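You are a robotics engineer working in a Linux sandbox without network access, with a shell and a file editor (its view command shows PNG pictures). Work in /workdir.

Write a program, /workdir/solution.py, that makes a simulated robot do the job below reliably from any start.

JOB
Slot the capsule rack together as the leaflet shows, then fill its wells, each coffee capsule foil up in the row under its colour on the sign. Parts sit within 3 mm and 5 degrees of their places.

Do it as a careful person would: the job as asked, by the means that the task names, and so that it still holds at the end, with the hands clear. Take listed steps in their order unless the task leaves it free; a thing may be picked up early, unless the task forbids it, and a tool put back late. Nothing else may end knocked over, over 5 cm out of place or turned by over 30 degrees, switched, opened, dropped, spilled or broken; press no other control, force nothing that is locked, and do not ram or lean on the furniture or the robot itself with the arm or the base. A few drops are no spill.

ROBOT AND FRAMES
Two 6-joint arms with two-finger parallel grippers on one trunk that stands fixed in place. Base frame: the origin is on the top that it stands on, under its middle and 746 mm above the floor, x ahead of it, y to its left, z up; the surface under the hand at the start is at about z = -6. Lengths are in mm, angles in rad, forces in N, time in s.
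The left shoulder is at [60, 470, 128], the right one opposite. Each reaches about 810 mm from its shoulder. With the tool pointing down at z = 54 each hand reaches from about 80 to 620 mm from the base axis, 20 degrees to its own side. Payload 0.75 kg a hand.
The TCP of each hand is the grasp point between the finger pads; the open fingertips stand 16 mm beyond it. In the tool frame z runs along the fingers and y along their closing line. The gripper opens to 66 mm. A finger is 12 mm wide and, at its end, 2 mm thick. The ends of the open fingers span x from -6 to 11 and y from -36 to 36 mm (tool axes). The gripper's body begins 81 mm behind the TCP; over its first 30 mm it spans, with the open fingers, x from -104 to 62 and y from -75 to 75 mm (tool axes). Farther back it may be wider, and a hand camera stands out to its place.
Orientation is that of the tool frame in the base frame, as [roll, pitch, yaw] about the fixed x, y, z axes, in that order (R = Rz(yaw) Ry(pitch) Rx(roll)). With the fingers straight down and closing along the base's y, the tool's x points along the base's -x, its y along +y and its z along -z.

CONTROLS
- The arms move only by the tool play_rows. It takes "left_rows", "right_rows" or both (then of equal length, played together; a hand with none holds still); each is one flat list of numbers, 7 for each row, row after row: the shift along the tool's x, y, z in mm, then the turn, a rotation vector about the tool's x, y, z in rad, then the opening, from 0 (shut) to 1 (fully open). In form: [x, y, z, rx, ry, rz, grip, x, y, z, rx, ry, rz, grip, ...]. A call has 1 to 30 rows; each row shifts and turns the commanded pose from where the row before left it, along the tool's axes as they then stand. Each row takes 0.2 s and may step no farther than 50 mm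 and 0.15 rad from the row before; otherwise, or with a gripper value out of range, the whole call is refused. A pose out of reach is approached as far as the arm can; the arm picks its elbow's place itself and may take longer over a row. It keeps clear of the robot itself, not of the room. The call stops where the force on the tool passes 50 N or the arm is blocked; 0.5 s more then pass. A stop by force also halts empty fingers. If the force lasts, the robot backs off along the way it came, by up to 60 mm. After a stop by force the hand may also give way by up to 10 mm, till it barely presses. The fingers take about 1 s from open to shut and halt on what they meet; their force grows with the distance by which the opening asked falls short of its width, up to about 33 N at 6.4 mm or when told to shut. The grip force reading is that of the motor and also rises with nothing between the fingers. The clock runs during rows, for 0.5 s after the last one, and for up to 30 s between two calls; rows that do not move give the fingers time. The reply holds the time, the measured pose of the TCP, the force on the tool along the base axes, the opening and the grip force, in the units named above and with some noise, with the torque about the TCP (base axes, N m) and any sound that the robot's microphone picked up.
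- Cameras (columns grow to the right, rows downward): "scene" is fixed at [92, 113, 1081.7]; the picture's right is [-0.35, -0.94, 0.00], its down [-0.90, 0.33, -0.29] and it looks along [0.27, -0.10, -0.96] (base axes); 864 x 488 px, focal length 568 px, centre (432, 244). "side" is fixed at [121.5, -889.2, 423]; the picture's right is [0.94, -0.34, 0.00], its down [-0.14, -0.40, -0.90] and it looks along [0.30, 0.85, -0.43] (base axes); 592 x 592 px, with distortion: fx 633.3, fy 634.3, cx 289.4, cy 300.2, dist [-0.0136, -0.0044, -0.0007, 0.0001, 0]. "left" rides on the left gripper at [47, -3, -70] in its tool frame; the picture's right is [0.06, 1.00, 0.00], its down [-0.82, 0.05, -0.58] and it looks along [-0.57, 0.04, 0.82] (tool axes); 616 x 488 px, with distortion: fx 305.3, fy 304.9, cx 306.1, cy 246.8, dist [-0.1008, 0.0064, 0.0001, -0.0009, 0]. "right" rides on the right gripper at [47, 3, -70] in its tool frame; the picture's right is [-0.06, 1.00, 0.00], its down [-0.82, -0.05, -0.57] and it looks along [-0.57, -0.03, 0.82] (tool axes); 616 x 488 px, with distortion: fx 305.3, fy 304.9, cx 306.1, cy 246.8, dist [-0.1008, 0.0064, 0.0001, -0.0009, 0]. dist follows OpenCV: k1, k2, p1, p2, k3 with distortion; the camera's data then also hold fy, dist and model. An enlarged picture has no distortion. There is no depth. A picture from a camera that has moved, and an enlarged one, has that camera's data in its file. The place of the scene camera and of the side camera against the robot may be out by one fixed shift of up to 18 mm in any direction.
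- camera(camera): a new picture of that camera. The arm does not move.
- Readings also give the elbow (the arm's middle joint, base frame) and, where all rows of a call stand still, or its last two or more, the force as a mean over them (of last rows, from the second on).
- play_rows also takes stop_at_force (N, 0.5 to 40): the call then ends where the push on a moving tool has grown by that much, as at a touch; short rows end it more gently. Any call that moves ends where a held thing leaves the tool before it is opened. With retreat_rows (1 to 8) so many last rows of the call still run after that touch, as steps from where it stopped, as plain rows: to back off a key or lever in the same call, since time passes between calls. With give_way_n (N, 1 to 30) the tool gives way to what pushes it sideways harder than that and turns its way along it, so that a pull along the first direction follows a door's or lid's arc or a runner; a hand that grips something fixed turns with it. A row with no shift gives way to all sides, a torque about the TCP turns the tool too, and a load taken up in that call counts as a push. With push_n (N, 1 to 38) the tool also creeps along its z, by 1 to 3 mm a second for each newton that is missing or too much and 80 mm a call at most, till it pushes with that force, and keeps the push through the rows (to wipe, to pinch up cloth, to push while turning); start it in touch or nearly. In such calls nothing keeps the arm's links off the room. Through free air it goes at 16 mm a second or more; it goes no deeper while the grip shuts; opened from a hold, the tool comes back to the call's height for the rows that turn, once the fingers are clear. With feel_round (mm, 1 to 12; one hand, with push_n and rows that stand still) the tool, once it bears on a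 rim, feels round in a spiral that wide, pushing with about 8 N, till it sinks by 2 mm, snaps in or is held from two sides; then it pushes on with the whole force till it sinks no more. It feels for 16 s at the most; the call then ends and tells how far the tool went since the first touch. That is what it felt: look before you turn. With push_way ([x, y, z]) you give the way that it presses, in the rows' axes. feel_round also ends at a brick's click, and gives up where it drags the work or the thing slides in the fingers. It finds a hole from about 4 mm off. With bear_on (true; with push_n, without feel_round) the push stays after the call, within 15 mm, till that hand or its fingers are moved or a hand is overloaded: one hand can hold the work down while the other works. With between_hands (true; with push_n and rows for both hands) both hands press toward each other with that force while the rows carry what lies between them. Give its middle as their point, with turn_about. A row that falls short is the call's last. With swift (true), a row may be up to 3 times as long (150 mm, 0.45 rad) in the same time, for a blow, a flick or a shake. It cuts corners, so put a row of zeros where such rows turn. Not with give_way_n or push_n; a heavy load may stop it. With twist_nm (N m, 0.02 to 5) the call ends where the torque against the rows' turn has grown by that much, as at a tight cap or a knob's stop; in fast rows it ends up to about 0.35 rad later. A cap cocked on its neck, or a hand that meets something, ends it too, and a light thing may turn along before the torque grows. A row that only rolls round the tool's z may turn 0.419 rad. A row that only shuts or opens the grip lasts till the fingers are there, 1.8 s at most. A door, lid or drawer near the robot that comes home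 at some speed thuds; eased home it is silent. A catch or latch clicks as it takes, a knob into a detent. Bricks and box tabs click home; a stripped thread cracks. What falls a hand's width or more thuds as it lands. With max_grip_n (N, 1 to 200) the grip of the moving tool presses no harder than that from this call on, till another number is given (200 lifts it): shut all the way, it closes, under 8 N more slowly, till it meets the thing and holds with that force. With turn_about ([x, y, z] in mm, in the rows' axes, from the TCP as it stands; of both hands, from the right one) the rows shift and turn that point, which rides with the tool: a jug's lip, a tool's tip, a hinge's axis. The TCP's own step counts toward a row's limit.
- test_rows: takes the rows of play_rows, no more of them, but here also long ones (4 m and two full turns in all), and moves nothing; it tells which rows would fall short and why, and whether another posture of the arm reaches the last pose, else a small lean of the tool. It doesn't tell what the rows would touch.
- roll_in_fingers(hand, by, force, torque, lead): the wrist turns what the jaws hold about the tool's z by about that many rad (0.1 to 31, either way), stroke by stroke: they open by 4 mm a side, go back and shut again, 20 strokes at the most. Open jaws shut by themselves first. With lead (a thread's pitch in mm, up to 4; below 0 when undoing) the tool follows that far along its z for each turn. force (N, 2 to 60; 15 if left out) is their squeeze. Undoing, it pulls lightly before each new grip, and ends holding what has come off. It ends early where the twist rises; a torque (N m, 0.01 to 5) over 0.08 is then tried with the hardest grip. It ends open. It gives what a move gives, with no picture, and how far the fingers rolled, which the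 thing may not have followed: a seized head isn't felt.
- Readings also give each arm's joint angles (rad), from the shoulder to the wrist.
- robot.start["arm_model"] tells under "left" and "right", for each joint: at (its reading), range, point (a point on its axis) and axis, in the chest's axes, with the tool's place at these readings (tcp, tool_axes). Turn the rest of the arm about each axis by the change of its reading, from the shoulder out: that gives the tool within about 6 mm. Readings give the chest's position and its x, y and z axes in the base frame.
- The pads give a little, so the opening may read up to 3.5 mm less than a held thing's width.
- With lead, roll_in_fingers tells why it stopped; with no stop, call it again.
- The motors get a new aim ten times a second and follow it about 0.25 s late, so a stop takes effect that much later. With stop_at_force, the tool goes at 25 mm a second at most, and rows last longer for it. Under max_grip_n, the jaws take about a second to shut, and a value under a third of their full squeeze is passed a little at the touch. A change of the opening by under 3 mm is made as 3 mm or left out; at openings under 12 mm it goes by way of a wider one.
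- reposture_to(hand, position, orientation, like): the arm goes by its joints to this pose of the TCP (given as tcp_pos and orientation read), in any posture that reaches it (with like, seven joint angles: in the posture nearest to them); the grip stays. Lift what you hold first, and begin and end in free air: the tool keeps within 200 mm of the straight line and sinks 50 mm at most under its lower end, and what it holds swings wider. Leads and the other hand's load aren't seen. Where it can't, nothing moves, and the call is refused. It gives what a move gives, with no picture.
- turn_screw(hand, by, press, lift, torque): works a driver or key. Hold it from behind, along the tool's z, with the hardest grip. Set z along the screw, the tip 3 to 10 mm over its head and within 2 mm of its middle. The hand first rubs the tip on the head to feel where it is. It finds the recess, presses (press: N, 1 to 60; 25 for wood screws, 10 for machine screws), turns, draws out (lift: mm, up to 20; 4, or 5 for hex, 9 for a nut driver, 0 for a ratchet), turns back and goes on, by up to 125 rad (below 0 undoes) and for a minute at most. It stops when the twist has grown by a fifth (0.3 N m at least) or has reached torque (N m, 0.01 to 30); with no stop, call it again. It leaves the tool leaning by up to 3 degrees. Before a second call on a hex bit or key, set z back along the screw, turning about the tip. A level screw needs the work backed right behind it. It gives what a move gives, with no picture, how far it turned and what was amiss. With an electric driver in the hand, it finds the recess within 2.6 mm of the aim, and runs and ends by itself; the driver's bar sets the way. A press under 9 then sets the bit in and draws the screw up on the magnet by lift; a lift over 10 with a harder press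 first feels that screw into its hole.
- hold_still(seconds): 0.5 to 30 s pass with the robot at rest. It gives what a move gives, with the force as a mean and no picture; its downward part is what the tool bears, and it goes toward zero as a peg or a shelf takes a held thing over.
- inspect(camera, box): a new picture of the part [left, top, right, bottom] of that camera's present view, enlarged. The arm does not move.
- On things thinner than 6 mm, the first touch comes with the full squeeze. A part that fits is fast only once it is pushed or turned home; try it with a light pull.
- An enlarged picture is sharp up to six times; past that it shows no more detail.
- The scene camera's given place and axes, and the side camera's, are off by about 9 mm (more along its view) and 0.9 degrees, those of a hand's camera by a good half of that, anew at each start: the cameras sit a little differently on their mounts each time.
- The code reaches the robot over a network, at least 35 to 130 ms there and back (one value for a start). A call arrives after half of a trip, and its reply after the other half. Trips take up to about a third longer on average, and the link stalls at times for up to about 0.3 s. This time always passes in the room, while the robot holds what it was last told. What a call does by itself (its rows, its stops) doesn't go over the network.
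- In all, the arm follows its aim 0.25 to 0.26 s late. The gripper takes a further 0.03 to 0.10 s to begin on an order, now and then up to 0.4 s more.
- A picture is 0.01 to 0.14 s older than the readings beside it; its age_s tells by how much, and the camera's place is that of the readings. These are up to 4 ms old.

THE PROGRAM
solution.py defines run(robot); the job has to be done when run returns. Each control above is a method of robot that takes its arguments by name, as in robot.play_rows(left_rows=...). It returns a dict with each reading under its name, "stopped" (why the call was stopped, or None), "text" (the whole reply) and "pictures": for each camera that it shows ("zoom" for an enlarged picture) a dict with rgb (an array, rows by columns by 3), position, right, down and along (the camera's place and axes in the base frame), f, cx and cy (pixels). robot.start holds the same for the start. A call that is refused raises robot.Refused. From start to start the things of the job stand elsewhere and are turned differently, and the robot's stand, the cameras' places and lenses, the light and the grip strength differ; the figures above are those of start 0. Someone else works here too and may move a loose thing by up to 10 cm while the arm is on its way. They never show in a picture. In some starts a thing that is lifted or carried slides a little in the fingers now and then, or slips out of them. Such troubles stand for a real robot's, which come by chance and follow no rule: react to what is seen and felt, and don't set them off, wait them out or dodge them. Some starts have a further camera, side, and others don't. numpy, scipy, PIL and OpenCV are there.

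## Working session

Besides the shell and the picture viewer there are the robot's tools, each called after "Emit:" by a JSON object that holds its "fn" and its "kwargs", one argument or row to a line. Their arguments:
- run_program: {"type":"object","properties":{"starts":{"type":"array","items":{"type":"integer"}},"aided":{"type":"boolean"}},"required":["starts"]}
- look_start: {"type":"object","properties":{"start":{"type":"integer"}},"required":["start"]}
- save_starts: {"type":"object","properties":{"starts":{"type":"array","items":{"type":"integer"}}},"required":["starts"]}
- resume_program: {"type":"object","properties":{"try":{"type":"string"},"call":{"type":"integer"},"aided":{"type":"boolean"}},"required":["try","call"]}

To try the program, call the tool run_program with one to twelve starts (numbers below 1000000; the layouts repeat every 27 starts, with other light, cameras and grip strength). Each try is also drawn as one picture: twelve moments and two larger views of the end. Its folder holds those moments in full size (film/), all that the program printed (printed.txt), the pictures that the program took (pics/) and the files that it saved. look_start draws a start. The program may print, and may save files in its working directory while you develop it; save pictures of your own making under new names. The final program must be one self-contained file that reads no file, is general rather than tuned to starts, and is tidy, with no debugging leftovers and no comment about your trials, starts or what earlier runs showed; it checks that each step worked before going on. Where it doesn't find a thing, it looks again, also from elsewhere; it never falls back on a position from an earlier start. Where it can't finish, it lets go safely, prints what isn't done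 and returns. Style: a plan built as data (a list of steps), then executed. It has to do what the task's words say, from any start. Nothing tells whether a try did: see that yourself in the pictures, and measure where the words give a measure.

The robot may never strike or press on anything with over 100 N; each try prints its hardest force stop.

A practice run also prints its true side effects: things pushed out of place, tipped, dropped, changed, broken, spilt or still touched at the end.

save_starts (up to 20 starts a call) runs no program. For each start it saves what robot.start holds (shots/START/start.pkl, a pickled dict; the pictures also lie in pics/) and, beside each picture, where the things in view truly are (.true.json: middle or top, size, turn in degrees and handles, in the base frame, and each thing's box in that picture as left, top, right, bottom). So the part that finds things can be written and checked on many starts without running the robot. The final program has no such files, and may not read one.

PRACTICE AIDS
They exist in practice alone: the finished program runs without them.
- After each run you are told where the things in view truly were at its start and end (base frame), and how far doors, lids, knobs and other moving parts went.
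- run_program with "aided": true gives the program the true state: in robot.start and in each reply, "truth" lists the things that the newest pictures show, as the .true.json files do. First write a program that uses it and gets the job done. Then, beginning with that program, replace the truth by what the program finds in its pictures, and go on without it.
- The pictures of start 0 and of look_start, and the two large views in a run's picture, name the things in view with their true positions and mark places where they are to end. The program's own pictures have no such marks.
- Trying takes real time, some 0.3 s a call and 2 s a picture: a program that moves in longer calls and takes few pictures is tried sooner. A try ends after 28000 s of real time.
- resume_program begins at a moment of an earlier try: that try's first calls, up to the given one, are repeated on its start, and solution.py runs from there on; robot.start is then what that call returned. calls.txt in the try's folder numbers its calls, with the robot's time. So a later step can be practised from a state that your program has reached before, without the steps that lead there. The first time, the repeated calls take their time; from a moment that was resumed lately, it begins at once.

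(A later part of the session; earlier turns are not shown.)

```bash
cd /workdir && cat p/g_planner.py
```

```text
# ------------------------------------------------------------------------------------ grasps

Grasp = collections.namedtuple("Grasp", "T width opening force")


class Handling:
    """How a kind of part is gripped, how it can sway in the fingers, and how it is fitted:
    the heights over its seat at which it enters a guide, and how truly it has to be aimed there."""

    def __init__(self, grasps, turns, slack, force, mass, sway, entries, tolerance):
        self.grasps, self.widths, self.costs = (np.array(column) for column in zip(*grasps))
        self.symmetries = turn(Z, np.arange(turns) * 2 * np.pi / turns)
        self.slack, self.force, self.mass, self.sway = slack, force, mass, sway
        self.entries, self.tolerance = entries, np.array(tolerance)

    def grasp(self, T, width):
        return Grasp(T, width, min(width + self.slack, Arm.FULL_OPENING), self.force)


def pinches(tips, width, leans, yaws=(0, np.pi), rolls=(0,), cost=0.0):
    """Poses of the tool with the fingertips at a point of the part, each with its width and cost. The hand
    comes from above, or from the faces that the rolls about x turn it to, and leans about its closing line."""
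    return [(turn(X, roll) @ shift(*tips) @ shift(z=5.5 * abs(np.sin(lean))) @ turn(Z, yaw) @ turn(Y, lean) @ DOWN
             @ shift(-2.5, 0, -17), width, cost + lean ** 2) for roll in rolls for yaw in yaws for lean in np.radians(leans)]


def board_pinches(points, width, balance, lever):
    return [grasp for x, z in points
            for grasp in pinches((x, 0, z), width, range(-60, 61, 10), cost=((x - balance) / lever) ** 2)]


def flat_pinches(width, rolls):
    """Across a thin board that lies flat; off its middle, they leave that free for the other hand."""
    return [grasp for x in (-45, 0, 45) for depth in (1, -0.5)
            for grasp in pinches((x, 0, -depth), width, range(-30, 31, 15), rolls=rolls, cost=abs(x) / 100 - depth / 2 + 0.5)]


def rim_pinches(leans):
    """The fingertips reach 8 mm past the widest place of a capsule's rim."""
    sines, cosines = np.sin(np.radians(leans)), np.cos(np.radians(leans))
    return [grasp for lean, s, c in zip(leans, sines, cosines)
            for grasp in pinches((-8 * s, 0, 11.5 - 8 * c - 5.5 * abs(s)), 42, [lean], [0])]


# The grasps with rolls are for parts that lie on another face. A shelf is fitted by the bridge between
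# two wells, since there is no room for a finger behind it on the rack.
LEANS, FLAT = range(-40, 41, 10), (np.pi / 2, -np.pi / 2)
HANDLING = {
    SIDE: Handling(board_pinches([(19, -25), (29, -25), (38, -25)], 12, 29, 12),
                   turns=1, slack=16, force=200, mass=0.13, sway=(0.01, 0.03, 0.005),
                   entries=[10], tolerance=(0.7, 0.7, 3, 0.04, 0.015, 0.007)),
    RAIL: Handling(board_pinches([(x, 1) for x in (0, 22, 44)], 6, 0, 35) + flat_pinches(30, FLAT[:1]),
                   turns=2, slack=16, force=200, mass=0.025, sway=(0.01, 0.03, 0.005),
                   entries=[30, 14.5], tolerance=(0.8, 0.8, 3, 0.05, 0.015, 0.008)),
    SIGN: Handling(board_pinches([(x, 6) for x in (-30, -15, 0, 15, 30)], 6, 0, 25) + flat_pinches(62, FLAT),
                   turns=1, slack=16, force=200, mass=0.06, sway=(0.01, 0.03, 0.005),
                   entries=[32, 24, 8], tolerance=(0.8, 0.8, 3, 0.05, 0.015, 0.008)),
    SHELF: Handling(pinches((30, 0, 0), 24, LEANS, FLAT) + pinches((0, 0, -4), 50, LEANS, rolls=[np.pi])
                    + pinches((0, 0, 17), 16, LEANS, rolls=FLAT[:1]),
                    turns=2, slack=16, force=200, mass=0.09, sway=(0.02, 0.03, 0.015),
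                    entries=[11.5], tolerance=(0.8, 0.8, 3, 0.04, 0.015, 0.008)),
    CAPSULE: Handling(rim_pinches(range(-110, 111, 10)) + pinches((0, 0, -2), 36, range(-50, 51, 10), [0], [np.pi]),
                      turns=24, slack=12, force=9, mass=0.012, sway=(0.03, 0.03, 0.03),
                      entries=[WELL_DEPTH], tolerance=(1.2, 1.2, 3, 0.05, 0.05, 1)),
}
# A side that has fallen over is too wide for the fingers but for its post, which is held so lightly that it can turn.
BY_THE_POST = Handling([grasp for roll in FLAT for depth in (3.5, 1.5) for grasp in
                        pinches((SIGN_SLOT, 62 * np.sign(roll), -depth), 20, LEANS, FLAT, [roll], cost=1 / depth)],
                       turns=1, slack=16, force=5, mass=0.13, sway=None, entries=[120], tolerance=None)


def strain(q, spare=0.07):
    """The cost of a posture: high near the ends of the joints' ranges, endless with less than this to spare."""
    room = np.minimum(leeway(q), (q[..., 2] - Q_LOW[2]) / 2)
    return np.where(room > spare, 0.08 / (abs(room) + 0.02) + 0.05 * q[..., 3] ** 2, np.inf)


class Holds:
    """The ways in which an arm can hold a part that rests at T, or that is in the air (None).
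    Clearance is checked only for the likely ones."""

    def __init__(self, planner, arm, part, T, as_held=False, handling=None):
        handling = self.handling = handling or HANDLING[part.shape]
        self.planner, self.arm, self.part, self.T = planner, arm, part, T
        grasps, self.widths, costs = handling.grasps, handling.widths, handling.costs
        if as_held:
            grasps, self.widths, costs = inv(part.T)[None], [arm.width], np.zeros(1)
        self.grasps = handling.symmetries @ grasps[:, None]
        self.cost = np.tile(costs[:, None] / 2, len(handling.symmetries))
        self.checked = np.full(self.cost.shape, T is None)
        if T is not None:
            tools = shift(z=[[[0]], [[handling.entries[0] + 18]]]) @ T @ self.grasps
            self.cost += strain(arm.joints_for(tools), 0 if as_held else 0.07).max(0)
            self.cost[tools[0, ..., Z, Z] > -0.3] = np.inf

    @property
    def best(self):
        return self.cost.min(1)

    def grasp(self, k):
        return self.handling.grasp(self.grasps[k, self.cost[k].argmin()], self.widths[k])

    def settled(self, k):
        """Whether the cost of this grasp is final; if not, its clearance is added in."""
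        key = k, self.cost[k].argmin()
        if self.checked[key]:
            return True
        self.checked[key] = True
        room = self.planner.room_at(self.arm, self.part, self.T, self.grasp(k))
        self.cost[key] += max(2 / room - 0.3, 0) if room > (1 if len(self.cost) > 1 else 0) else np.inf
        return False


def cheapest(costs, settled):
    """The index of the lowest cost that stays so when it is checked, or None."""
    while True:
        table = costs()
        index = np.unravel_index(table.argmin(), table.shape)
        if not np.isfinite(table[index]):
            return None
        if settled(*index):
            return index


def shared_grasp(*ends):
    """The cost of the best grasp that suits all these Holds, and that grasp as the last has it; or None."""
    index = cheapest(lambda: sum(end.best for end in ends), lambda k: all(end.settled(k) for end in ends))
    return index and (sum(end.best[index] for end in ends), ends[-1].grasp(*index))


# ----------------------------------------------------------------------------------- planner

# What to do next with a part: which arm takes it how, and where it is then put down or handed over.
Move = collections.namedtuple("Move", "cost arm grasp place handover", defaults=[None, None])


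def cheapest_move(moves):
    return min(moves, key=lambda move: move.cost, default=None)


def tucked(q):
    return np.array([q[0], -0.7, 1.8, 0, 1.6, q[5]])


class Planner:
    """Finds grasps, viewpoints and ways that keep clear of everything."""
    MARGIN = 25.0
    FAR = 45.0

    def __init__(self, world):
        self.world = world
        self.random = np.random.default_rng(0)

    def obstacles(self, without):
        mat = self.world.mat.pose()
        return self.world.solids(without) + [(mat, MAT), (mat, TABLE)] + self.world.out_of_bounds()

    def gap(self, points, solids):
        """For each set of points, its least distance from the solids, up to FAR."""
        gaps = np.full(points.shape[:2], self.FAR)
        low, high = points.min((0, 1)), points.max((0, 1))
        for T, shape in solids:
            corners = apply(T, shape.corners)
            a, b = corners.min(0) - self.FAR, corners.max(0) + self.FAR
            if (a < high).all() and (b > low).all():
                near = ((points > a) & (points < b)).all(2)
                gaps[near] = np.minimum(gaps[near], shape.distance(apply(inv(T), points[near])))
        return gaps.min(1)

    def clearance(self, arm, postures, width, solids, load=None, step=22):
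        """How far the arm, with a load (pose on the tool, shape), keeps from the solids and from itself."""
        _, upper, fore, _, wrist, _, tool = arm.frames(postures)
        hand = [fingers(round(width))[1][::1 if step < 20 else 3], HAND_BODY.points(step)]
        hand = apply(tool, np.vstack(hand + ([apply(load[0], load[1].points(step))] if load else [])))
        links = apply(wrist, WRIST.points(40)), apply(fore, FOREARM.points(45)), apply(upper, UPPER_ARM.corners[1::2])
        gaps = self.gap(np.concatenate([hand, *links], 1), solids)
        for frame, shape in ((upper, UPPER_ARM), (fore, FOREARM)):
            own = shape.distance(apply(inv(frame), hand[:, ::3]).reshape(-1, 3)).reshape(len(hand), -1)
            gaps = np.minimum(gaps, 8 * own.min(1))
        return gaps

    def way_out(self, arm, T, width, solids, load=None):
        """The nearest pose in the clear to which the tool gets from T by rising or, if empty, by backing off."""
        up, back = np.array([0, 0, 1.0]), -T[:3, Z]
        for direction in [up] if load else [back, unit(up + back), up]:
            poses = shift(*np.outer(direction, [30, 42, 55, 70, 90, 115, 145, 180])) @ T
            postures = arm.joints_for(poses)
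            reach = np.cumprod(leeway(postures) > 0).sum()
            if reach:
                gaps = np.minimum(self.clearance(arm, postures[:reach], width, solids, load), 19)
                if gaps.max() > 8 and (load or gaps[:gaps.argmax() + 1].min() > 1):
                    return poses[gaps.argmax()]
        return None

    def room_at(self, arm, part, T, grasp):
        """The least clearance of the hand in taking or leaving the part at T."""
        solids, itself, tool = self.obstacles([part, *self.world.arms]), [(T, part.shape)], T @ grasp.T
        room = self.clearance(arm, arm.joints_for(tool[None]), grasp.opening, solids, step=12)[0]
        for extra, load in ((itself, None), ([], (inv(grasp.T), part.shape))):
            end = self.way_out(arm, tool, grasp.opening, solids + extra, load) if room > 0 else None
            if end is None:
                return 0.0
            postures = arm.joints_for(np.linspace(tool, end, 5)[1:-1])
            room = min(room, self.clearance(arm, postures, grasp.opening, solids, step=12).min())
        return min(room, self.gap(apply(tool[None], HAND_BODY.points(12)), solids + itself)[0] - 4)

    def lane(self, arm, low, high):
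        """The sideways shift that keeps the load clearest of things on its way between two poses of the tool."""
        part = self.world.held_by(arm)
        shifts = np.array([I4] + [shift(r * np.cos(a), r * np.sin(a)) for r in (4, 9) for a in np.arange(8) * np.pi / 4])
        postures = arm.joints_for(shifts[:, None] @ np.linspace(low, high, 5)).reshape(-1, 6)
        gaps = self.clearance(arm, postures, arm.width, self.obstacles([part, *self.world.arms]), (part.T, part.shape), 12)
        return shifts[np.where(leeway(postures) > 0, np.minimum(gaps, 8), -9).reshape(-1, 5).min(1).argmax()]

    def route(self, arm, goal, insist=True):
        """Postures that lead to the goal, directly or over the top, or None."""
        part, start = self.world.held_by(arm), arm.q
        solids, load = self.obstacles([arm, part]), part and (part.T, part.shape)
        width, ends = max(arm.width, arm.opening), np.array([start, goal])
        at_ends, places = self.clearance(arm, ends, width, solids, load), forward(arm.hand, ends)[:, :3, 3]

        @functools.cache
        def spare(a, b):
            """The least share of the wanted clearance that a leg has."""
            postures = np.linspace(a, b, 2 + int(length([a, b]) / 18))
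            away = norm(forward(arm.hand, postures)[:, None, :3, 3] - places, axis=2)
            wanted = np.clip((at_ends - 3 + 0.15 * away).min(1), 1, self.MARGIN)
            return (self.clearance(arm, postures, width, solids, load) / wanted)[1:].min()

        def length(corners):
            return norm(np.diff(corners, axis=0) * (500, 500, 400, 180, 220, 120), axis=1).sum()

        def raised(q, scattered):
            tool = forward(arm.hand, q)
            higher = [q - (0, a, 0, 0, 0, 0) for a in (0.12, 0.3)] + [(q + tucked(q)) / 2, tucked(q)]
            higher += list(inverse(arm.hand, np.r_[shift(z=[50, 120, 200]) @ tool, tool @ shift(z=[-60]),
                                                   shift(*self.random.normal((0, 0, 60), 60, (scattered, 3)).T) @ tool]))
            return [[]] + [[tuple(p)] for p in higher if leeway(p) > 0]

        for share, scattered in ((1, 0), (0.7, 6), (0.45, 10))[:3 if insist else 1]:
            ways = [[tuple(start), *a, *b, tuple(goal)]
                    for a, b in itertools.product(raised(start, scattered), raised(goal, scattered))]
            ways += [[*way[:2], tuple(tucked(start)), tuple(tucked(goal)), *way[2:]] for way in ways if len(way) == 4]
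            for way in sorted(ways, key=lambda way: length(way) + 40 * len(way)):
                if all(spare(*leg) >= share for leg in sorted(itertools.pairwise(way), key=length)):
                    if share < 1: log("   tight route", share)  #DBG
                    return np.array(way[1:])
        return None

    def vantages(self, arm, points, distances, facing=None, extra=()):
        """Postures from which the arm's camera sees the points, with the share of them that it sees."""
        count, uniform = 4000, self.random.uniform
        cameras = (shift(*points.mean(0)) @ turn(Z, uniform(-np.pi, np.pi, count)) @ turn(Y, uniform(0.25, 1.15, count))
                   @ shift(z=uniform(*distances, count)) @ DOWN @ turn(Z, uniform(-np.pi, np.pi, count)) @ turn(X, -0.4))
        postures = arm.joints_for(cameras @ inv(arm.camera.T))
        usable = leeway(postures) > 0.1
        if facing is not None:
            usable &= unit(cameras[:, :3, 3] - points.mean(0)) @ facing > 0.4
        solids = self.world.solids([arm]) + list(extra)
        some = np.flatnonzero(usable)[:120]
        if not len(some):
            return []
        some = some[self.clearance(arm, postures[some], 66, self.obstacles([arm]) + list(extra)) > 40][:60]
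        found = []
        for q, camera in zip(postures[some], cameras[some]):
            eye, local = camera[:3, 3], apply(inv(camera), points)
            framed = (abs(local[:, :2]) < local[:, 2:] * (1.1, 0.85)).all(1)
            clear = in_sight(eye, points + 3 * unit(eye - points), solids + arm.solids(q, 66)[:1])
            found.append((q, np.mean(framed & clear)))
        return found

    def starts(self, part):
        """For each arm that may take the part, or for the one that has it, the ways to hold it."""
        carrier = self.world.carrier(part)
        if carrier:
            return [Holds(self, carrier, part, None, as_held=True)]
        return [Holds(self, arm, part, part.pose()) for arm in self.world.arms]

    def direct(self, part, there):
        """The best Move by which one arm brings the part there, or None."""
        held = bool(self.world.carrier(part))
        return cheapest_move(Move(found[0], start.arm, found[1]) for start in self.starts(part)
                             if (found := shared_grasp(Holds(self, start.arm, part, there, held), start)))

    def hoist(self, part):
        """The best Move that takes a fallen side by its post, or None."""
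        if part.shape is not SIDE or self.world.carrier(part):
            return None
        return cheapest_move(Move(found[0], arm, found[1]) for arm in self.world.arms
                             if (found := shared_grasp(Holds(self, arm, part, part.pose(), handling=BY_THE_POST))))

    def free_places(self, part):
        """Level, empty places to stand the part, those between the arms first."""
        yaws = 1 if part.shape is CAPSULE else 12 // len(HANDLING[part.shape].symmetries)
        x, y, yaw = np.mgrid[-330:150:12, -390:391:30, :yaws].reshape(3, -1)
        poses, mat = shift(x, y, -part.shape.bounds[0, Z]) @ turn(Z, yaw * np.pi / 6), self.world.mat.pose()
        corners = apply(poses, part.shape.corners)
        inside = corners[..., X] - MAT.bounds[0, X]
        poses[inside.max(1) < 0, Z, 3] -= MAT_THICKNESS
        level = (inside.min(1) > 4) | (inside.max(1) < -12)
        level &= (abs(corners[..., Y]).max(1) < MAT.bounds[1, Y]) & (apply(mat, corners)[..., X].min(1) > 60)
        poses, yaw = mat @ poses[level], yaw[level]
        sole = part.shape.points(30)
        sole = sole[sole[:, Z] < part.shape.bounds[0, Z] + 25]
        gaps = self.gap(apply(poses, sole), self.world.solids([part, *self.world.arms]) + self.world.out_of_bounds())
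        reach = np.max([norm(poses[:, :2, 3] - T[:2, 3], axis=1) for T in SHOULDER.values()], 0)
        left, places = np.argsort(reach + abs(poses[:, X, 3] - 200) / 2 - 2 * gaps), []
        left = left[gaps[left] > 20]
        while len(left) and len(places) < 120:
            places.append(poses[left[0]])
            left = left[(yaw[left] != yaw[left[0]]) | (length_of(poses[left] - places[-1]) > 55)]
        return places

    def stopover(self, part, there):
        """The best Move that puts the part down where it can be taken on to there (None: anywhere), or None."""
        arms, starts, held = self.world.arms, self.starts(part), bool(self.world.carrier(part))
        ends, moves = [Holds(self, arm, part, there) for arm in arms], []
        options = [(start, Holds(self, start.arm, part, place, held), end, onward)
                   for place in self.free_places(part) for end in ends
                   for onward in [Holds(self, end.arm, part, place)] for start in starts]

        def hope(option):
            return (option[0].best + option[1].best).min() + (option[2].best + option[3].best).min()

        for start, down, end, onward in sorted(options, key=hope):
            if (first := shared_grasp(down, start)) and (second := shared_grasp(end, onward)):
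                moves.append(Move(first[0] + second[0], start.arm, first[1], down.T))
                if len(moves) > 3:
                    break
        return cheapest_move(moves)

    def handover(self, part, there):
        """The best Move by which one hand passes the part to the other for there (None: for anywhere), or None."""
        return cheapest_move(filter(None, (self.passing(give, Holds(self, self.world.other(give.arm), part, there))
                                           for give in self.starts(part))))

    def passing(self, give, take):
        if take.T is None:
            take.cost[take.grasps[..., Z, Z] > -0.85] = np.inf
        pairs, meetings = np.zeros((len(give.cost), *take.cost.shape)), {}

        def grasps(i, j, s):
            return {give.arm: give.grasp(i), take.arm: take.handling.grasp(take.grasps[j, s], take.widths[j])}

        def apart(a, b):
            hand = np.vstack([fingers(round(a.opening))[1][::3], HAND_BODY.points(22)])
            return self.gap(apply(a.T @ shift(z=[0, -25, -50]), hand), [(b.T, fingers(round(b.opening))[0]), (b.T, HAND_BODY)]).min()

        def settled(i, j, s):
            a, b = grasps(i, j, s).values()
            if apart(a, b) > 8 and apart(b, a) > 8 and len(meetings) < 60:
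                if not (give.settled(i) and take.settled(j)):
                    return False
                meetings[i, j, s] = self.meeting(give.part, grasps(i, j, s))
            pairs[i, j, s] = np.inf if meetings.get((i, j, s)) is None else 0
            return not pairs[i, j, s]

        index = cheapest(lambda: give.best[:, None, None] + take.best[:, None] + pairs, settled)
        return index and Move(give.best[index[0]] + take.best[index[1]], give.arm, give.grasp(index[0]),
                              meetings[index], grasps(*index)[take.arm])

    def meeting(self, part, grasps):
        """A pose in the air at which both arms can hold the part, or None."""
        poses = shift(*self.random.uniform((180, -120, 170), (400, 120, 380), (4000, 3)).T)
        poses[:, :3, :3] = Rotation.from_quat(self.random.normal(size=(len(poses), 4))).as_matrix()
        postures = {arm: arm.joints_for(poses[:, None] @ grasp.T @ shift(z=[0, -60])) for arm, grasp in grasps.items()}
        cost = sum(strain(q, 0.2).max(1) for q in postures.values()) + poses[:, Z, 3] / 500
        solids = self.obstacles([part, *grasps])
        for k in np.argsort(cost)[:min(np.isfinite(cost).sum(), 40)]:
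            if all(self.clearance(arm, q[k], 40, solids, (inv(grasps[arm].T), part.shape)).min() > self.MARGIN
                   for arm, q in postures.items()):
                (a, qa), (b, qb) = postures.items()
                if self.clearance(a, qa[k], 40, b.solids(qb[k, 0])[2:]).min() > self.MARGIN:
                    return poses[k]
        return None
```

```bash
cd /workdir && cat p/d_vision.py p/z_dbg.py; cat fin ins; ls runs | tail -22; df -h . | tail -1
```

```text
# ------------------------------------------------------------------------------------ vision

HUES = {"purple": 293, "orange": 31, "teal": 168}


def tint(image, colour, within=38):
    """The saturation of the pixels that have this hue, and zero for the others."""
    hue, saturation, value = cv2.split(cv2.cvtColor(image / 255, cv2.COLOR_RGB2HSV))
    return saturation * (abs((hue - HUES[colour] + 180) % 360 - 180) < within) * (value > 0.1)


def edge_maps(image):
    """How much each pixel looks like an edge, for eight directions of the edge's normal."""
    gx, gy = cv2.Sobel(image, -1, 1, 0, scale=1 / 8), cv2.Sobel(image, -1, 0, 1, scale=1 / 8)
    total = np.ones((1, 3), np.float32)
    a, b = cv2.transform(gx * gx - gy * gy, total), cv2.transform(2 * gx * gy, total)
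    power = cv2.magnitude(a, b) + 1e-6
    slope = np.sqrt(power)
    strength = 255 * power / (cv2.dilate(power, np.ones((5, 5))) + 36) * slope / (slope + 8)
    a, b, maps = a / power, b / power, []
    for angle in np.arange(8) * np.pi / 4:
        match = np.maximum(cv2.addWeighted(a, np.cos(angle), b, np.sin(angle), 0), 0)
        maps.append((strength * match * match * match).astype(np.uint8))
    return maps


def widened(maps, size):
    maps = np.stack([cv2.blur(cv2.dilate(m, np.ones((size, size))), (size, size)) for m in maps])
    maps[:, [0, -1]] = maps[:, :, [0, -1]] = 0
    return maps


def direction_index(normals):
    return np.round(np.arctan2(normals[:, 1], normals[:, 0]) * 8 / np.pi).astype(int) % 8


def balance(normals):
    """Weights that give the few edges across a long part as much say as the many along it."""
    weights = (normals @ np.linalg.inv(normals.T @ normals / len(normals) + 0.1 * np.eye(2)) * normals).sum(1)
    return weights / weights.sum()


def sample_edges(edges, counts):
    """Points spread over the edges, with the direction and the number of the edge of each."""
    counts = np.diff(np.round(np.cumsum(counts)), prepend=0).astype(int)
    which = np.repeat(np.arange(len(edges)), counts)
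    share = (np.arange(len(which)) - (np.cumsum(counts) - counts)[which] + 0.5) / counts[which]
    along = edges[which, 1] - edges[which, 0]
    return edges[which, 0] + along * share[:, None], unit(along), which


def in_sight(eye, points, solids):
    """Which points no solid, given with its pose, hides from the eye."""
    clear = np.ones(len(points), bool)
    for T, shape in solids:
        back = inv(T)
        clear &= ~shape.hides(apply(back, eye), apply(back, points), 0.4)
    return clear


def first_hits(eye, points, solids):
    """Where the rays from the eye to these points end: at the first solid, or else at the points."""
    rays, reach = points - eye + 1e-9, np.ones(len(points))
    for T, shape in solids:
        enter, leave = shape.crossing(apply(inv(T), eye), rays @ T[:3, :3], 0)
        reach = np.minimum(reach, np.where(enter < leave, enter, 1).min(1))
    return eye + rays * reach[:, None]


class Fit:
    """A shape's pose in a camera's frame, and how well it is held. `support` is the share that matches of the
    `points` on its visible edges; `score` is that share among the `count` of them that aren't in the dark."""

    def __init__(self, T, information=np.zeros((6, 6)), pull=np.zeros(6), support=0.0, points=0, lit=1.0):
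        self.T, self.information, self.pull, self.surprise = T, information, pull, 0.0
        self.support, self.points, self.score, self.count = support, points, support / lit, int(lit * points)

    @property
    def evidence(self):
        """About the logarithm of its likelihood; many points tell little more than a hundred."""
        return 36 * self.count / (self.count + 120) * (self.score - 0.45) - min(self.surprise, 80) / 4


class Picture:
    """An undistorted picture; all poses and points are in its camera's frame."""
    FEWEST_POINTS = 14

    def __init__(self, camera, data):
        self.camera, self.f = camera, data["f"]
        self.centre = np.array([data["cx"], data["cy"]])
        self.image = cv2.GaussianBlur(np.asarray(data["rgb"], np.float32), (0, 0), 0.7)
        self.size = np.array(self.image.shape[1::-1])
        self.maps, self.new = {}, None

    def pixels(self, points):
        return points[..., :2] / np.maximum(points[..., 2:], 20) * self.f + self.centre

    def frames(self, points):
        u = self.pixels(points)
        return (points[..., Z] > 25) & ((u > 4) & (u < self.size - 4)).all(-1)

    def colours(self, pixels):
        return cv2.remap(self.image, (pixels - 0.5).astype(np.float32), None, cv2.INTER_LINEAR,
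                         borderMode=cv2.BORDER_REPLICATE)

    def flavour(self, points):
        """The name of the colour at these points, or None if it is none of the three."""
        colours = self.colours(self.pixels(points)[None])
        return next((colour for colour in HUES if np.median(tint(colours, colour, 49)) > 0.2), None)

    def edge_map(self, size):
        if not self.maps:
            self.maps[0] = edge_maps(cv2.GaussianBlur(self.image, (0, 0), 0.8))
        if size not in self.maps:
            self.maps[size] = widened(self.maps[0], size)
        return self.maps[size]

    def visible(self, shape, T, solids, step):
        """Points on the shape's edges that the picture shows, about so many pixels apart."""
        eye = inv(T)[:3, 3]
        edges = shape.edges_from(eye)
        ends = self.pixels(apply(T, edges))
        lengths = np.minimum(norm(ends[:, 1] - ends[:, 0], axis=1), 1200)
        points, along, which = sample_edges(edges, lengths / np.clip(lengths.sum() / 60, 1.5, step))
        keep = self.frames(apply(T, points))
        keep[keep] = ~shape.hides(eye, points[keep], -0.08)
        if keep.any():
            keep[keep] = in_sight(np.zeros(3), apply(T, points[keep]), solids)
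        return points[keep], along[keep], which[keep]

    def explain(self, solids, earlier=None):
        """Notes what isn't new: the edges of these known solids, and all that looks as in an earlier picture."""
        self.new = np.ones(self.image.shape[:2], np.uint8)
        if earlier is not None:
            ratio = np.log((self.image + 20) / (earlier + 20))
            self.new = cv2.dilate(np.uint8(norm(ratio - np.median(ratio, (0, 1)), axis=2) > 0.2), np.ones((5, 5)))
        for T, shape in solids:
            points = self.visible(shape, T, [other for other in solids if other[0] is not T], 2)[0]
            for pixel in self.pixels(apply(T, points)).astype(int).tolist():
                cv2.circle(self.new, pixel, 2, 0, cv2.FILLED)

    def is_new(self, points):
        u, v = np.moveaxis(self.pixels(points).astype(int).clip(0, self.size - 1), -1, 0)
        return self.new[v, u]

    def linearise(self, T, points, along):
        """Pixels and normals of edge points, and how the pixels move with the pose."""
        seen = apply(T, points)
        A = (T[:2, :3] - seen[:, :2, None] / seen[:, 2:, None] * T[2, :3]) * self.f / seen[:, 2:, None]
        normals = unit(np.einsum("nij,nj->ni", A, along))[:, ::-1] * [-1, 1]
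        return self.pixels(seen), normals, np.concatenate([A, np.cross(points[:, None], A)], 2)

    def search(self, T, covariance, points, along):
        """Likely poses around T, by a random search on ever sharper edge maps."""
        random = np.random.default_rng(0)
        some = random.permutation(len(points))[:160]
        points = points[some]
        _, normals, J = self.linearise(T, points, along[some])
        root = np.linalg.cholesky(covariance)
        across = np.einsum("ni,nij->nj", normals, J) @ root
        metric = across.T @ across / len(points)
        doubt = np.sqrt(np.trace(metric))
        if doubt < 1.2:
            return [T]
        count, blur = int(np.clip(100 * doubt, 400, 2000)), max(doubt / 4, 1.5)
        draws = np.vstack([np.zeros(6), 1.2 * random.normal(size=(count, 6))])
        index, weights = direction_index(normals), balance(normals).astype(np.float32) / 255
        homogeneous = np.c_[points, np.ones(len(points))].T.astype(np.float32)
        lens = np.array([[self.f, 0, self.centre[0], 0], [0, self.f, self.centre[1], 0], [0, 0, 1, 0]]) @ T
        while True:
            seen = ((lens @ exp6(draws @ root.T)).astype(np.float32).reshape(-1, 4) @ homogeneous)
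            u, v = ((seen[k::3] / np.maximum(seen[2::3], 20)).astype(int).clip(0, self.size[k] - 1) for k in (0, 1))
            scores = self.edge_map(2 * int(blur) + 1)[index, v, u] @ weights - 0.002 * (draws ** 2).sum(1)
            rest, best = draws[np.argsort(-scores)[:400]], []
            while len(rest) and len(best) < 20:
                best.append(rest[0])
                rest = rest[((rest - rest[0]) @ metric * (rest - rest[0])).sum(1) > 0.75 * blur ** 2]
            best = np.array(best)
            if blur <= 1.5:
                return list(T @ exp6(best[:2 if doubt < 4 else 6] @ root.T))
            scatter = np.linalg.cholesky(np.linalg.inv(metric / (0.45 * blur) ** 2 + 2 * np.eye(6)))
            parents = best[(random.random(count) ** 2 * len(best)).astype(int)]
            draws = np.vstack([best, parents + random.normal(size=(count, 6)) @ scatter.T])
            blur = max(0.6 * blur, 1.5)

    def nearest_edges(self, pixels, normals, reach):
        """For each point: how far along its normal the picture has an edge, how clear that is, and how well lit."""
        steps = np.arange(-int(2 * reach) - 4, int(2 * reach) + 5)
        line = pixels[:, None] + normals[:, None] * steps[:, None]
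        profile = sum(self.colours(line + side * normals[:, None, ::-1] * [-1, 1]) for side in (-1.5, 0, 1.5)) / 3
        slope = norm(profile[:, 2:] - profile[:, :-2], axis=2) / 2
        a, b, c = slope[:, :-2], slope[:, 1:-1], slope[:, 2:]
        where = steps[2:-2] + np.clip(0.5 * (a - c) / np.minimum(a + c - 2 * b, -1e-6), -1, 1)
        clarity = ((b >= a) & (b > c)) * b * b / (b * b + 25)
        best = np.arange(len(b)), np.argmax(clarity * b ** 0.25 * np.exp(-0.5 * (where / reach) ** 2), 1)
        return where[best], clarity[best], 1 - 200 / (profile.max((1, 2)) ** 2 + 220)

    def refine(self, shape, T, expected, covariance, solids):
        """Pulls the shape's edges onto those in the picture."""
        prior = np.linalg.inv(covariance)
        for reaches in ((2.5, 2, 1.5), (1, 0.7, 0.7)):
            points, along, which = self.visible(shape, T, solids, 6)
            if len(points) < self.FEWEST_POINTS:
                return Fit(T)
            variance = None
            for reach in reaches:
                pixels, normals, J = self.linearise(T, points, along)
                J = np.einsum("ni,nij->nj", normals, J)
                if variance is None:
                    variance = edge_variance(pixels, normals, which, norm(J[:, :3], axis=1))
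                gaps, clarity, lit = self.nearest_edges(pixels, normals, reach)
                step, strayed = np.zeros(6), log6(inv(expected) @ T)
                for _ in range(3):
                    weighted = J.T * (clarity / variance / (1 + ((gaps - J @ step) / reach) ** 2) ** 2)
                    step = np.linalg.solve(weighted @ J + prior, weighted @ gaps - prior @ strayed)
                T, gaps = T @ exp6(step), gaps - J @ step
        matched, weights = clarity * np.exp(-0.5 * (gaps / 0.8) ** 2), balance(normals)
        return Fit(T, weighted @ J, weighted @ gaps, weights @ matched, len(points), weights @ np.maximum(lit, matched))

    def fit(self, shape, expected, covariance, solids=()):
        """The best match near the expected pose; a wide search goes on from each better match that it finds."""
        def merit(fit):
            strayed = log6(inv(expected) @ fit.T)
            return fit.support - min(strayed @ np.linalg.solve(covariance, strayed), 15) / 100

        best = Fit(expected)
        for share in (1, 0.4, 0.4):
            points, along, _ = self.visible(shape, best.T, solids, 8)
            starts = self.search(best.T, share * covariance, points, along) if len(points) >= self.FEWEST_POINTS else []
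            fits = [best] + [self.refine(shape, T, expected, covariance, solids) for T in starts]
            best = max(fits, key=merit)
            if len(starts) < 3 or best.support < fits[0].support + 0.02:
                break
        return best


def edge_variance(pixels, normals, which, scale):
    """The points of one edge share its error, and edges that nearly coincide can't be told apart."""
    i, j = cKDTree(pixels).query_pairs(5, output_type="ndarray").T
    twin = ((abs(which[i] - which[j]) > 1) & (abs((normals[i] * normals[j]).sum(1)) > 0.97)
            & (abs(((pixels[i] - pixels[j]) * normals[i]).sum(1)) < 3))
    shared = 0.12 ** 2 + (0.1 * scale) ** 2
    shared[np.r_[i[twin], j[twin]]] += 0.6 ** 2
    return 0.3 ** 2 + np.bincount(which)[which] * shared


class TopView:
    """A picture redrawn as a map of the table, for finding things anywhere on it that aren't known yet."""
    CELL = 2.5
    XS, YS = np.arange(-100, 800, CELL), np.arange(-700, 700, CELL)

    def __init__(self, picture, height):
        camera = picture.camera.pose()
        self.eye, self.height = camera[:3, 3], height
        ground = np.stack(np.broadcast_arrays(self.XS, self.YS[:, None], height), -1)
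        seen = apply(inv(camera), ground)
        self.image, self.shown = picture.colours(picture.pixels(seen)), picture.frames(seen)
        self.maps = widened(edge_maps(self.image) * picture.is_new(seen), 3) * self.shown

    @staticmethod
    def peaks(scores, count, apart):
        for _ in range(count):
            i, j = np.unravel_index(scores.argmax(), scores.shape)
            if scores[i, j] > 0:
                yield i, j
            scores[max(i - apart, 0):i + apart + 1, max(j - apart, 0):j + apart + 1] = 0

    def blobs(self, colour):
        """Places of spots of this colour that are as large as a capsule, the clearest first."""
        weight = tint(self.image, colour) ** 2 * self.shown
        scores = cv2.GaussianBlur(weight, (0, 0), 5) - 1.5 * cv2.GaussianBlur(weight, (0, 0), 12) - 0.015
        spots = [np.array([self.XS[j], self.YS[i], self.height]) for i, j in self.peaks(scores, 20, 10)]
        return [shift(*p + (self.eye - p) * 14 / (self.eye - p)[Z]) for p in spots]

    def scan(self, shape, rest, yaws, count):
        """The likeliest poses of a shape that lies on the table in the pose `rest`, at any yaw."""
        lengths = norm(shape.edges[:, 1] - shape.edges[:, 0], axis=1)
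        points, along, _ = sample_edges(shape.edges, lengths / 3)
        top = ~shape.hides(apply(inv(rest), [0, 0, 1e6]), points + rest[2, :3], 0.3) & (abs(along @ rest[2, :3]) < 0.5)
        some = np.flatnonzero(top)[::1 + top.sum() // 90]
        xs, ys = self.XS[40:-40:2], self.YS[30:-30:2]
        best, best_yaw = np.zeros((2, len(ys), len(xs)))
        for yaw in yaws:
            T = turn(Z, yaw) @ rest
            total = np.zeros(best.shape, np.uint16)
            for p, k in zip(apply(T, points[some]), direction_index(along[some] @ T[:3, :3].T)):
                scale = (self.eye[Z] - self.height) / (self.eye[Z] - self.height - p[Z])
                columns, rows = (np.round((e + (grid + a - e) * scale - cells[0]) / self.CELL).astype(int)
                                 for e, grid, a, cells in zip(self.eye, (xs, ys), p, (self.XS, self.YS)))
                total += self.maps[(k + 4) % 8].take(rows, 0, mode="clip").take(columns, 1, mode="clip")
            best_yaw[total > best] = yaw
            best = np.maximum(best, total)
        return [shift(xs[j], ys[i], self.height) @ turn(Z, best_yaw[i, j]) @ rest for i, j in self.peaks(best, count, 4)]
import os, pickle, time
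np.set_printoptions(precision=1, suppress=True, linewidth=200)
U = np.array([1, 1, 1, 1e3, 1e3, 1e3])
DBG = dict(f=None, n=0, pics=[], t=0.0, dir=None, save=True)
def _p(name):
    if DBG['dir'] is None: DBG['dir'] = os.getcwd()
    return os.path.join(DBG['dir'], name)
def log(*a):
    if not DBG['save']:
        if DBG.get('echo'): print(*a)
        return
    with open(_p('log.txt'), 'a') as f: print('%6.1f' % DBG['t'], *a, file=f)
def trace(arm, target, before, told, free, n):
    DBG['t'] = arm.reply['time']
    if not DBG['save']: return
    extra = [l for l in arm.reply['text'].split('\n') if not l.startswith(('time', 'left', 'right', 'chest'))]
    if extra: log('TEXT', extra)
    with open(_p('trace.pkl'), 'ab') as f: pickle.dump((DBG['t'], arm.hand, target, before, arm.q, told - arm.joints.reading, arm.ways, free, n, arm.load, arm.width, arm.reply[arm.hand + '_force']), f)
def flush():
    for pic in DBG['pics'] if DBG['save'] else ():
        os.makedirs(_p('o'), exist_ok=True)
        cv2.imwrite(_p('o/%03d.jpg' % pic.n), pic.img[..., ::-1], [cv2.IMWRITE_JPEG_QUALITY, 92, cv2.IMWRITE_JPEG_SAMPLING_FACTOR, 0x111111])
    DBG['pics'] = []; DBG['used'] = False
def shot(pic, data):
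    if DBG.get('used'): flush()
    DBG['n'] += 1; pic.n = DBG['n']; pic.img = np.array(data['rgb']).copy(); DBG['pics'].append(pic)
    return pic
def seen(world, pic, thing, fit):
    DBG['used'] = True
    if not fit.count: return
    ok = hasattr(fit, 'jump')
    log('     #%d' % getattr(pic, 'n', 0), pic.camera.name, thing.name, '%.2f/%d' % (fit.score, fit.count), *([fit.jump * U, '%.0f' % fit.surprise + '!' * int(fit.surprise > 30)] if ok else ['REJECT']))
    if not hasattr(pic, 'img'): return
    back = inv(pic.camera.pose())
    P = pic.visible(thing.shape, fit.T, [(back @ T, s) for T, s in world.solids([thing]) if s is not HAND_BODY or norm((back @ T)[:3, 3]) > 120], 3)[0]
    for u in pic.pixels(apply(fit.T, P)).astype(int): pic.img[u[1], u[0]] = (0, 255, 0) if ok else (255, 0, 0)
import json
OPT = json.load(open('/workdir/opt.json'))
cv2.setNumThreads(1)
def dump(world):
    for a in world.arms: log('CAL', a.hand, a.joints.offset * 1e3, log6(inv(HAND_CAMERA[a.hand]) @ a.camera.T) * U, log6(a.joints.parent.T) * U)
    if DBG['save']: pickle.dump({t.name: t.pose() for t in world.things + [world.mat]}, open(_p('layout.pkl'), 'wb'))
def snapshot(worker, tag, extra=None):
    if not DBG['save']: return
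    names = {id(v): k for k, v in globals().items() if isinstance(v, Shape) or (isinstance(v, type) and v.__module__ == Shape.__module__)}
    names[id(worker.world.robot)] = '@robot'
    class P(pickle.Pickler):
        def persistent_id(s, o): return '@none' if isinstance(o, Picture) else names.get(id(o))
    os.makedirs(_p('s'), exist_ok=True)
    with open(_p('s/%s.pkl' % tag), 'wb') as f: P(f).dump((worker, extra))
def restore(path, robot=None):
    class L(pickle.Unpickler):
        def persistent_load(s, k): return robot if k == '@robot' else None if k == '@none' else globals()[k]
    return L(open(path, 'rb')).load()
class Counted:
    def __init__(s, robot): s.robot = robot; s.start = robot.start; s.Refused = robot.Refused; s.calls = 0
    def __getattr__(s, k):
        f = getattr(s.robot, k)
        def g(**a):
            s.calls += 1
            return f(**a)
        return g
def chaos(arm, postures):
    if 'drop' not in OPT or not arm.load[0]: return
    if 'rng' not in DBG:
        r = DBG['rng'] = np.random.default_rng(int(abs(sum(arm.robot.start['left_tcp_pos'])) / 10) + OPT.get('seed', 0))
        DBG['drops'] = [r.choice(g) for g in OPT['drop']]
    if DBG['step'] not in DBG['drops']: return
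    DBG['drops'].remove(DBG['step'])
    if OPT.get('free'):
        wk = DBG['worker']; part = wk.current; r = DBG['rng']; L = wk.planner.free_places(part)[:40]
        for i in r.permutation(len(L)):
            q = arm.joints_for(shift(z=OPT['free']) @ L[i] @ turn(X, r.choice([-.3, .3])) @ inv(part.T))
            if leeway(q) > 0 and (way := wk.planner.route(arm, q)) is not None: arm.travel(way); postures = [arm.q]; break
    z = forward(arm.hand, np.array(postures))[:, 2, 3]
    k = DBG['rng'].choice(np.flatnonzero(z < z.min() + OPT.get('high', 60)))
    arm.follow(postures[:k + 1]); log('CHAOS', arm.tool.pose()[:3, 3])
    arm.opening = min(arm.width + 8, 66); arm.send_rows([None] * 5); arm.grip(0)
    raise Trouble('dropped on purpose')
#!/usr/bin/env python
# last scene picture of the rack, redrawn in the foot's frame (sign at the top, its x to the right)
import sys;sys.path.insert(0,'/workdir/src')
from dbg import *
import re
ims=[]
for f in sorted(sum((glob.glob(f'/workdir/runs/{r}/log.txt') for r in sys.argv[1:]),[])):
    run=f.split('/')[3];S=sorted(glob.glob(f'/workdir/runs/{run}/s/25_*.pkl'))
    if not S:continue
    t=open(f).read();n=int(re.findall(r'#(\d+) scene foot',t)[-1]);w=restore(S[-1])[0].world;pic=Picture(None,loadpic(run,n))
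    x,y=np.meshgrid(np.arange(-125,125,1.2),np.arange(140,-130,-1.2))
    im=pic.colours(pic.pixels(apply(inv(w.scene.pose())@w.foot.pose(),np.stack([x,y,102+y*24/52],-1)))).astype(np.uint8)
    cv2.putText(im,run[9:]+' '+''.join(c[0] for c in eval(re.findall(r"\d sign (\['.*\])",t)[-1])),(2,16),0,.6,(255,0,0),2);ims.append(im)
while len(ims)%5:ims.append(ims[0]*0)
cv2.imwrite('/tmp/a.png',np.vstack([np.hstack(ims[i:i+5]) for i in range(0,len(ims),5)])[...,::-1])
#!/usr/bin/env python
# compact summary of insertions
import sys,re,glob
for r in sys.argv[1:]:
  for f in sorted(glob.glob(f'/workdir/runs/{r}/log.txt')):
    print('==',f.split('/')[3],end='');last=''
    for l in open(f):
        w=l.split()
        if len(w)<2: continue
        if w[1]=='=====':
            print(last+'\n'+w[0],w[2],end=' ');last=''
        elif w[1] in('PICK','PUT','HANDOVER'):print(w[1]+w[2][0],end=' ')
        elif w[1]=='rub':print(('r' if w[2]!='1' else '')+w[-1],end=' ')
        elif w[1]=='AGAIN':print('AGAIN@'+w[0],end=' ')
        elif w[1] in('MOVED','TROUBLE','AMISS','STOP'):print('<'+' '.join(w).replace("'",'').replace('capsule','c')[:110]+'>',end=' ')
        elif w[1]=='off':last='off '+' '.join('%.0f'%float(x) if i>2 else x for i,x in enumerate(re.findall(r'-?\d+\.\d*',l.split('off')[1])[:5]))
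    print(last)
020_start7
020_start8
021_start213
021_start214
021_start216
021_start217
021_start218
021_start219
021_start220
021_start221
021_start222
021_start223
022_start224
022_start225
022_start226
022_start227
022_start228
022_start229
022_start230
022_start231
022_start232
022_start233
/dev/vda        252G   15G   67G  19% /
```

```bash
cd /workdir && cat p/e_arm.py; ls runs/022_start228; ls runs/022_start228/pics | head -3; cat lg sh
```

```text
# --------------------------------------------------------------------------------------- arm

class Trouble(Exception):
    """A step did not work out; it is tried again from what is seen then."""


class Camera(Node):
    def __init__(self, name, parent, T, data, most_zoom):
        super().__init__(name, parent, T)
        self.f, self.centre = data["f"], np.array([data["cx"], data["cy"]])
        self.size = np.array(data["rgb"].shape[1::-1], float)
        self.bulge = data.get("dist", (0, 0))[:2]
        self.most_zoom = most_zoom

    def box_around(self, points):
        """The part of the view that shows these points of the room."""
        seen = apply(inv(self.pose()), points)
        flat = np.clip(seen[:, :2] / np.maximum(seen[:, 2:], 10), -1.5, 1.5)
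        r2 = (flat ** 2).sum(1, keepdims=True)
        pixels = np.clip(flat * (1 + r2 * self.bulge[0] + r2 ** 2 * self.bulge[1]) * self.f + self.centre, 0, self.size)
        half = self.size / 2 * np.clip((np.ptp(pixels, axis=0) / self.size).max() * 1.1, 1 / self.most_zoom, 1)
        middle = np.clip((pixels.min(0) + pixels.max(0)) / 2, half, self.size - half)
        return np.r_[middle - half, middle + half].tolist()


def given_pose(data):
    T = shift(*data["position"])
    T[:3, :3] = Rotation.from_matrix(np.column_stack([data["right"], data["down"], data["along"]])).as_matrix()
    return T


class Lead:
    """Learns how far each joint has to be told beyond its aim, against its weight and its friction."""

    def __init__(self, hand):
        self.hand = hand
        # For each joint: constant, by own torque, by direction, by both of these, by a load's torque.
        self.gains = np.array([[0, 0, 3, 0, 0], [-4, -3.5, 11, 1, -12], [-2, -1, 6, 0, -12]] + [[0, 0, 4, 0, -80]] * 3) / 1e3
        doubt = np.array([[2, 0, 2, 0, 0], [8, 2, 5, 1, 6], [6, 2, 4, 1, 6]] + [[3, 15, 2, 5, 50]] * 3) / 1e3
        self.P = np.array([np.diag(row ** 2) for row in doubt])

    def features(self, q, ways, load):
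        _, upper, fore, wrist, _, _, tool = frames = link_frames(self.hand, q)
        pivots = np.array([T[:3, 3] for T in frames[:6]])
        axes = np.array([T[:3, k] for T, k in zip(frames, (Z, Y, Y, Z, Y, Z))])

        def torque(mass, point, joints):
            return np.cross(axes, pivots - point)[:, Z] * mass * 9.81e-3 * (np.arange(6) < joints)

        own = (torque(0.8, apply(upper, [30, 0, 150]), 2) + torque(0.8, apply(fore, [0, 0, 150]), 3)
               + torque(0.7, apply(tool, [10, 0, -130]), 6))
        return np.c_[np.ones(6), own, ways, ways * abs(own), torque(load[0], apply(tool, load[1]), 6)]

    def predict(self, q, ways, load):
        return (self.features(q, ways, load) * self.gains).sum(1)

    def learn(self, q, ways, load, lead, travel):
        for j, x in enumerate(self.features(q, ways, load)):
            self.P[j, 0, 0] += 1e-6 * (0.1 + min(abs(travel).max() * 6, 2))
            if ways[j] * travel[j] > 0.0015 or ways[j] * (lead[j] - x @ self.gains[j]) > 0:
                gain = self.P[j] @ x / (x @ self.P[j] @ x + 0.002 ** 2)
                self.gains[j] += gain * np.clip(lead[j] - x @ self.gains[j], -0.015, 0.015)
                self.P[j] -= np.outer(gain, x @ self.P[j])


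class Arm:
    """One arm with its gripper and camera. Joint angles q are the true ones, not the readings."""
    FULL_OPENING = 66.0
    NO_LOAD = (0.0, (0, 0, 0))
    WOBBLE = spread(0.6, 0.0025)
    DEAD_ZONE = np.array([1.5, 1.5, 1.5, 0.01, 0.01, 0.01])
    JOINT_SETS = np.array(list(itertools.product((0, 1), repeat=6))[1:], float)
    LANDING = np.array([1.2, 1.5, 2.2, 2.2, 2.5, 2.2]) / 1e3

    def __init__(self, robot, hand, belief):
        self.robot, self.hand, self.belief = robot, hand, belief
        at_shoulder = adjoint(SHOULDER[hand])
        self.base = belief.add(Node(hand + " base", None, I4), at_shoulder @ spread(2.5, (0.005, 0.005, 0)) @ at_shoulder.T)
        self.joints = belief.add(Joints(hand, self.base), np.diag([0.02, 0.008, 0.008, 0.05, 0.05, 0.05]) ** 2)
        self.tool = belief.add(Node(hand + " hand", self.joints, I4), self.WOBBLE)
        self.camera = belief.add(Camera(hand, self.tool, HAND_CAMERA[hand], robot.start["pictures"][hand], 3),
                                 spread((4, 4, 9), 0.007))
        self.lead, self.load, self.grasp = Lead(hand), self.NO_LOAD, None
        self.note(robot.start)
        self.opening, self.last_seen_at = self.width, self.q
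        self.command, self.ways, self.stalls = None, np.zeros(6), 0

    @property
    def q(self):
        return self.joints.reading + self.joints.offset

    def note(self, reply):
        T = shift(*reply[self.hand + "_tcp_pos"])
        T[:3, :3] = Rotation.from_euler("xyz", reply[self.hand + "_orientation"]).as_matrix()
        self.joints.read(inverse(self.hand, T))
        self.width, self.angles = reply[self.hand + "_gripper_width"], list(reply[self.hand + "_joint angles"])
        self.reply = reply  #DBG

    def rest(self):
        self.note(self.robot.hold_still(seconds=0.5))

    def age(self):
        """What the joint offsets don't explain changes with the posture."""
        self.belief.fade(self.tool, np.exp(-norm(self.q - self.last_seen_at)), self.WOBBLE)
        self.last_seen_at = self.q

    def joints_for(self, T):
        return inverse(self.hand, inv(self.base.T) @ T @ inv(self.tool.T))

    def frames(self, q):
        *links, tool = (self.base.T @ T for T in link_frames(self.hand, q))
        return *links, tool @ self.tool.T

    def solids(self, q=None, width=None):
        _, upper, fore, _, wrist, _, tool = self.frames(self.q if q is None else q)
        return [(tool, fingers(round(self.width if width is None else width))[0]), (tool, HAND_BODY),
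                (wrist, WRIST), (fore, FOREARM), (upper, UPPER_ARM)]

    def send(self, control, **arguments):
        reply = control(**arguments)
        self.note(reply)
        if reply["stopped"]:
            log("STOP", reply["text"])  #DBG
            self.command = None
            raise Trouble(f"the {self.hand} arm was stopped: {reply['stopped']}")

    def send_pose(self, T):
        self.send(self.robot.reposture_to, hand=self.hand, position=T[:3, 3].tolist(), like=self.angles,
                  orientation=Rotation.from_matrix(T[:3, :3]).as_euler("xyz").tolist())
        self.command = T

    def send_rows(self, poses, **options):
        """Rows only give steps, so the commanded pose has to be known first. None is a row that stands still."""
        if self.command is None:
            self.send_pose(forward(self.hand, self.joints.reading + self.lead.predict(self.q, np.zeros(6), self.load)))
        rows, grip = [], min(self.opening / self.FULL_OPENING, 1.0)
        for T in poses:
            if T is None:
                rows.append([0.0] * 6 + [grip])
                continue
            step, self.command = log6(inv(self.command) @ T), T
            parts = int(max(norm(step[:3]) / 49, norm(step[3:]) / 0.148)) + 1
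            rows += [[*log6(inv(a) @ b).tolist(), grip] for a, b in itertools.pairwise(exp6(np.linspace(0, step, parts + 1)))]
        for first in range(0, len(rows), 30):
            self.send(self.robot.play_rows, **{self.hand + "_rows": sum(rows[first:first + 30], [])}, **options)

    def play(self, postures, ways, free=True):
        """Goes through the postures, with the joints' lead for the ways that they go.
        A single step is given as a pose, which lands more truly than a row, unless it is too small for that."""
        before = self.q
        told = np.array([q - self.joints.offset + self.lead.predict(q, w, self.load) for q, w in zip(postures, ways)])
        poses = forward(self.hand, told)
        if len(poses) == 1 and (self.command is None or norm(log6(inv(self.command) @ poses[0]) / self.DEAD_ZONE) > 1):
            with contextlib.suppress(self.robot.Refused):
                self.send_pose(poses[0])
                poses = []
        self.send_rows(poses)
        self.ways = ways[-1]
        trace(self, postures[-1], before, told[-1], free, len(poses))  #DBG
        miss = log6(inv(forward(self.hand, postures[-1])) @ self.joints.T)
        self.stalls = self.stalls + 1 if free and norm(miss[:3]) > 4 and abs(self.q - before).max() < 0.012 else 0
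        if free:
            if norm(miss[:3]) > 25 or norm(miss[3:]) > 0.1 or self.stalls > 2:
                self.command = None
                raise Trouble(f"the {self.hand} arm did not get where it was sent")
            self.lead.learn(self.q, self.ways, self.load, told[-1] - self.joints.reading, self.q - before)

    def follow(self, postures, **options):
        steps = np.diff(postures, axis=0, prepend=[self.q])
        self.play(postures, np.sign(steps) * (abs(steps) > 1e-5), **options)

    def travel(self, corners):
        """Goes by the joints through these postures, easing off at each."""
        postures = []
        for a, b in itertools.pairwise([self.q, *corners]):
            path = forward(self.hand, np.linspace(a, b, 9))
            steps = log6(inv(path[:-1]) @ path[1:])
            rows = int(8 * max(norm(steps[:, :3], axis=1).max() / 42, norm(steps[:, 3:], axis=1).max() / 0.135))
            share = np.cumsum([0.5] + [1] * rows + [0.5, 0.15])
            postures += list(a + np.outer(share / share[-1], b - a))
        chaos(self, postures)  #DBG
        self.follow(postures)

    def glide(self, T, step=12.0, **options):
        """Takes the tool along a straight line, so many mm a row."""
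        start = self.tool.pose()
        move = log6(inv(start) @ T)
        rows = int(max(norm(move[:3]) / step, norm(move[3:]) / 0.08)) + 1
        self.follow(self.joints_for(start @ exp6(np.linspace(0, move, rows + 1)[1:])), **options)

    def motions(self, node):
        """How a frame that rides on the tool moves with each joint."""
        return adjoint(inv(node.pose()) @ self.joints.pose()) @ self.joints.sensitivity()

    def steer(self, node, goal, tolerance, tries, hover=0.0):
        """Nudges a frame on the tool to its goal, or to hover where the shoulder alone will lower it there.
        Each joint that moves lands a little off, so as few as possible are moved."""
        weights = np.eye(6)
        if hover:
            swing = self.motions(node)[:, 1] / self.motions(node)[Z, 1]
            goal, weights[:, Z] = goal @ exp6(hover * swing), -swing
        weights /= np.c_[tolerance]
        for _ in range(tries):
            error = weights @ log6(inv(node.pose()) @ goal)
            if norm(error) < 1:
                break
            used = weights @ self.motions(node) * self.JOINT_SETS[:, None]
            steps = np.linalg.solve(used.swapaxes(1, 2) @ used + np.eye(6) / 0.1 ** 2, (error @ used)[..., None])
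            cost = ((error - (used @ steps)[..., 0]) ** 2).sum(1) + ((used * self.LANDING) ** 2).sum((1, 2))
            self.follow([np.clip(self.q + steps[cost.argmin(), :, 0], Q_LOW - 0.04, Q_HIGH + 0.04)])
        log("   steer", _, weights @ log6(inv(node.pose()) @ goal) * tolerance * U)  #DBG

    def grip(self, opening, **options):
        """Sets the fingers while the arm stands."""
        self.opening = opening
        self.send_rows([None] * 4, **options)
        log("   grip", opening, "->", self.width, self.reply[self.hand + "_grip_force"], self.reply["stopped"])  #DBG
calls.txt
film
film.png
layout.pkl
log.txt
o
pics
printed.txt
s
solution.py
trace.pkl
000_left.json
000_left.png
000_right.json
#!/bin/bash
# lg run t0 t1 [all]
awk -v a=$2 -v b=$3 '$1>=a && $1<=b' /workdir/runs/$1/log.txt | { if [ -z "$4" ]; then grep -v "     #.*[0-9]$" ; else cat; fi; } | sed 's/ +- .*//; s/  */ /g; s/\[ /[/; s/ \]/]/; s/capsule/c/g' | cut -c1-150
#!/usr/bin/env python
import sys;sys.path.insert(0,'/workdir/src')
from dbg import *
a=sys.argv;ns=[int(x) if ':' not in x else (x.split(':')[0],int(x.split(':')[1])) for x in a[2:]]
sheet(a[1],ns,*((2,620) if len(ns)<=4 else (3,432)))
```

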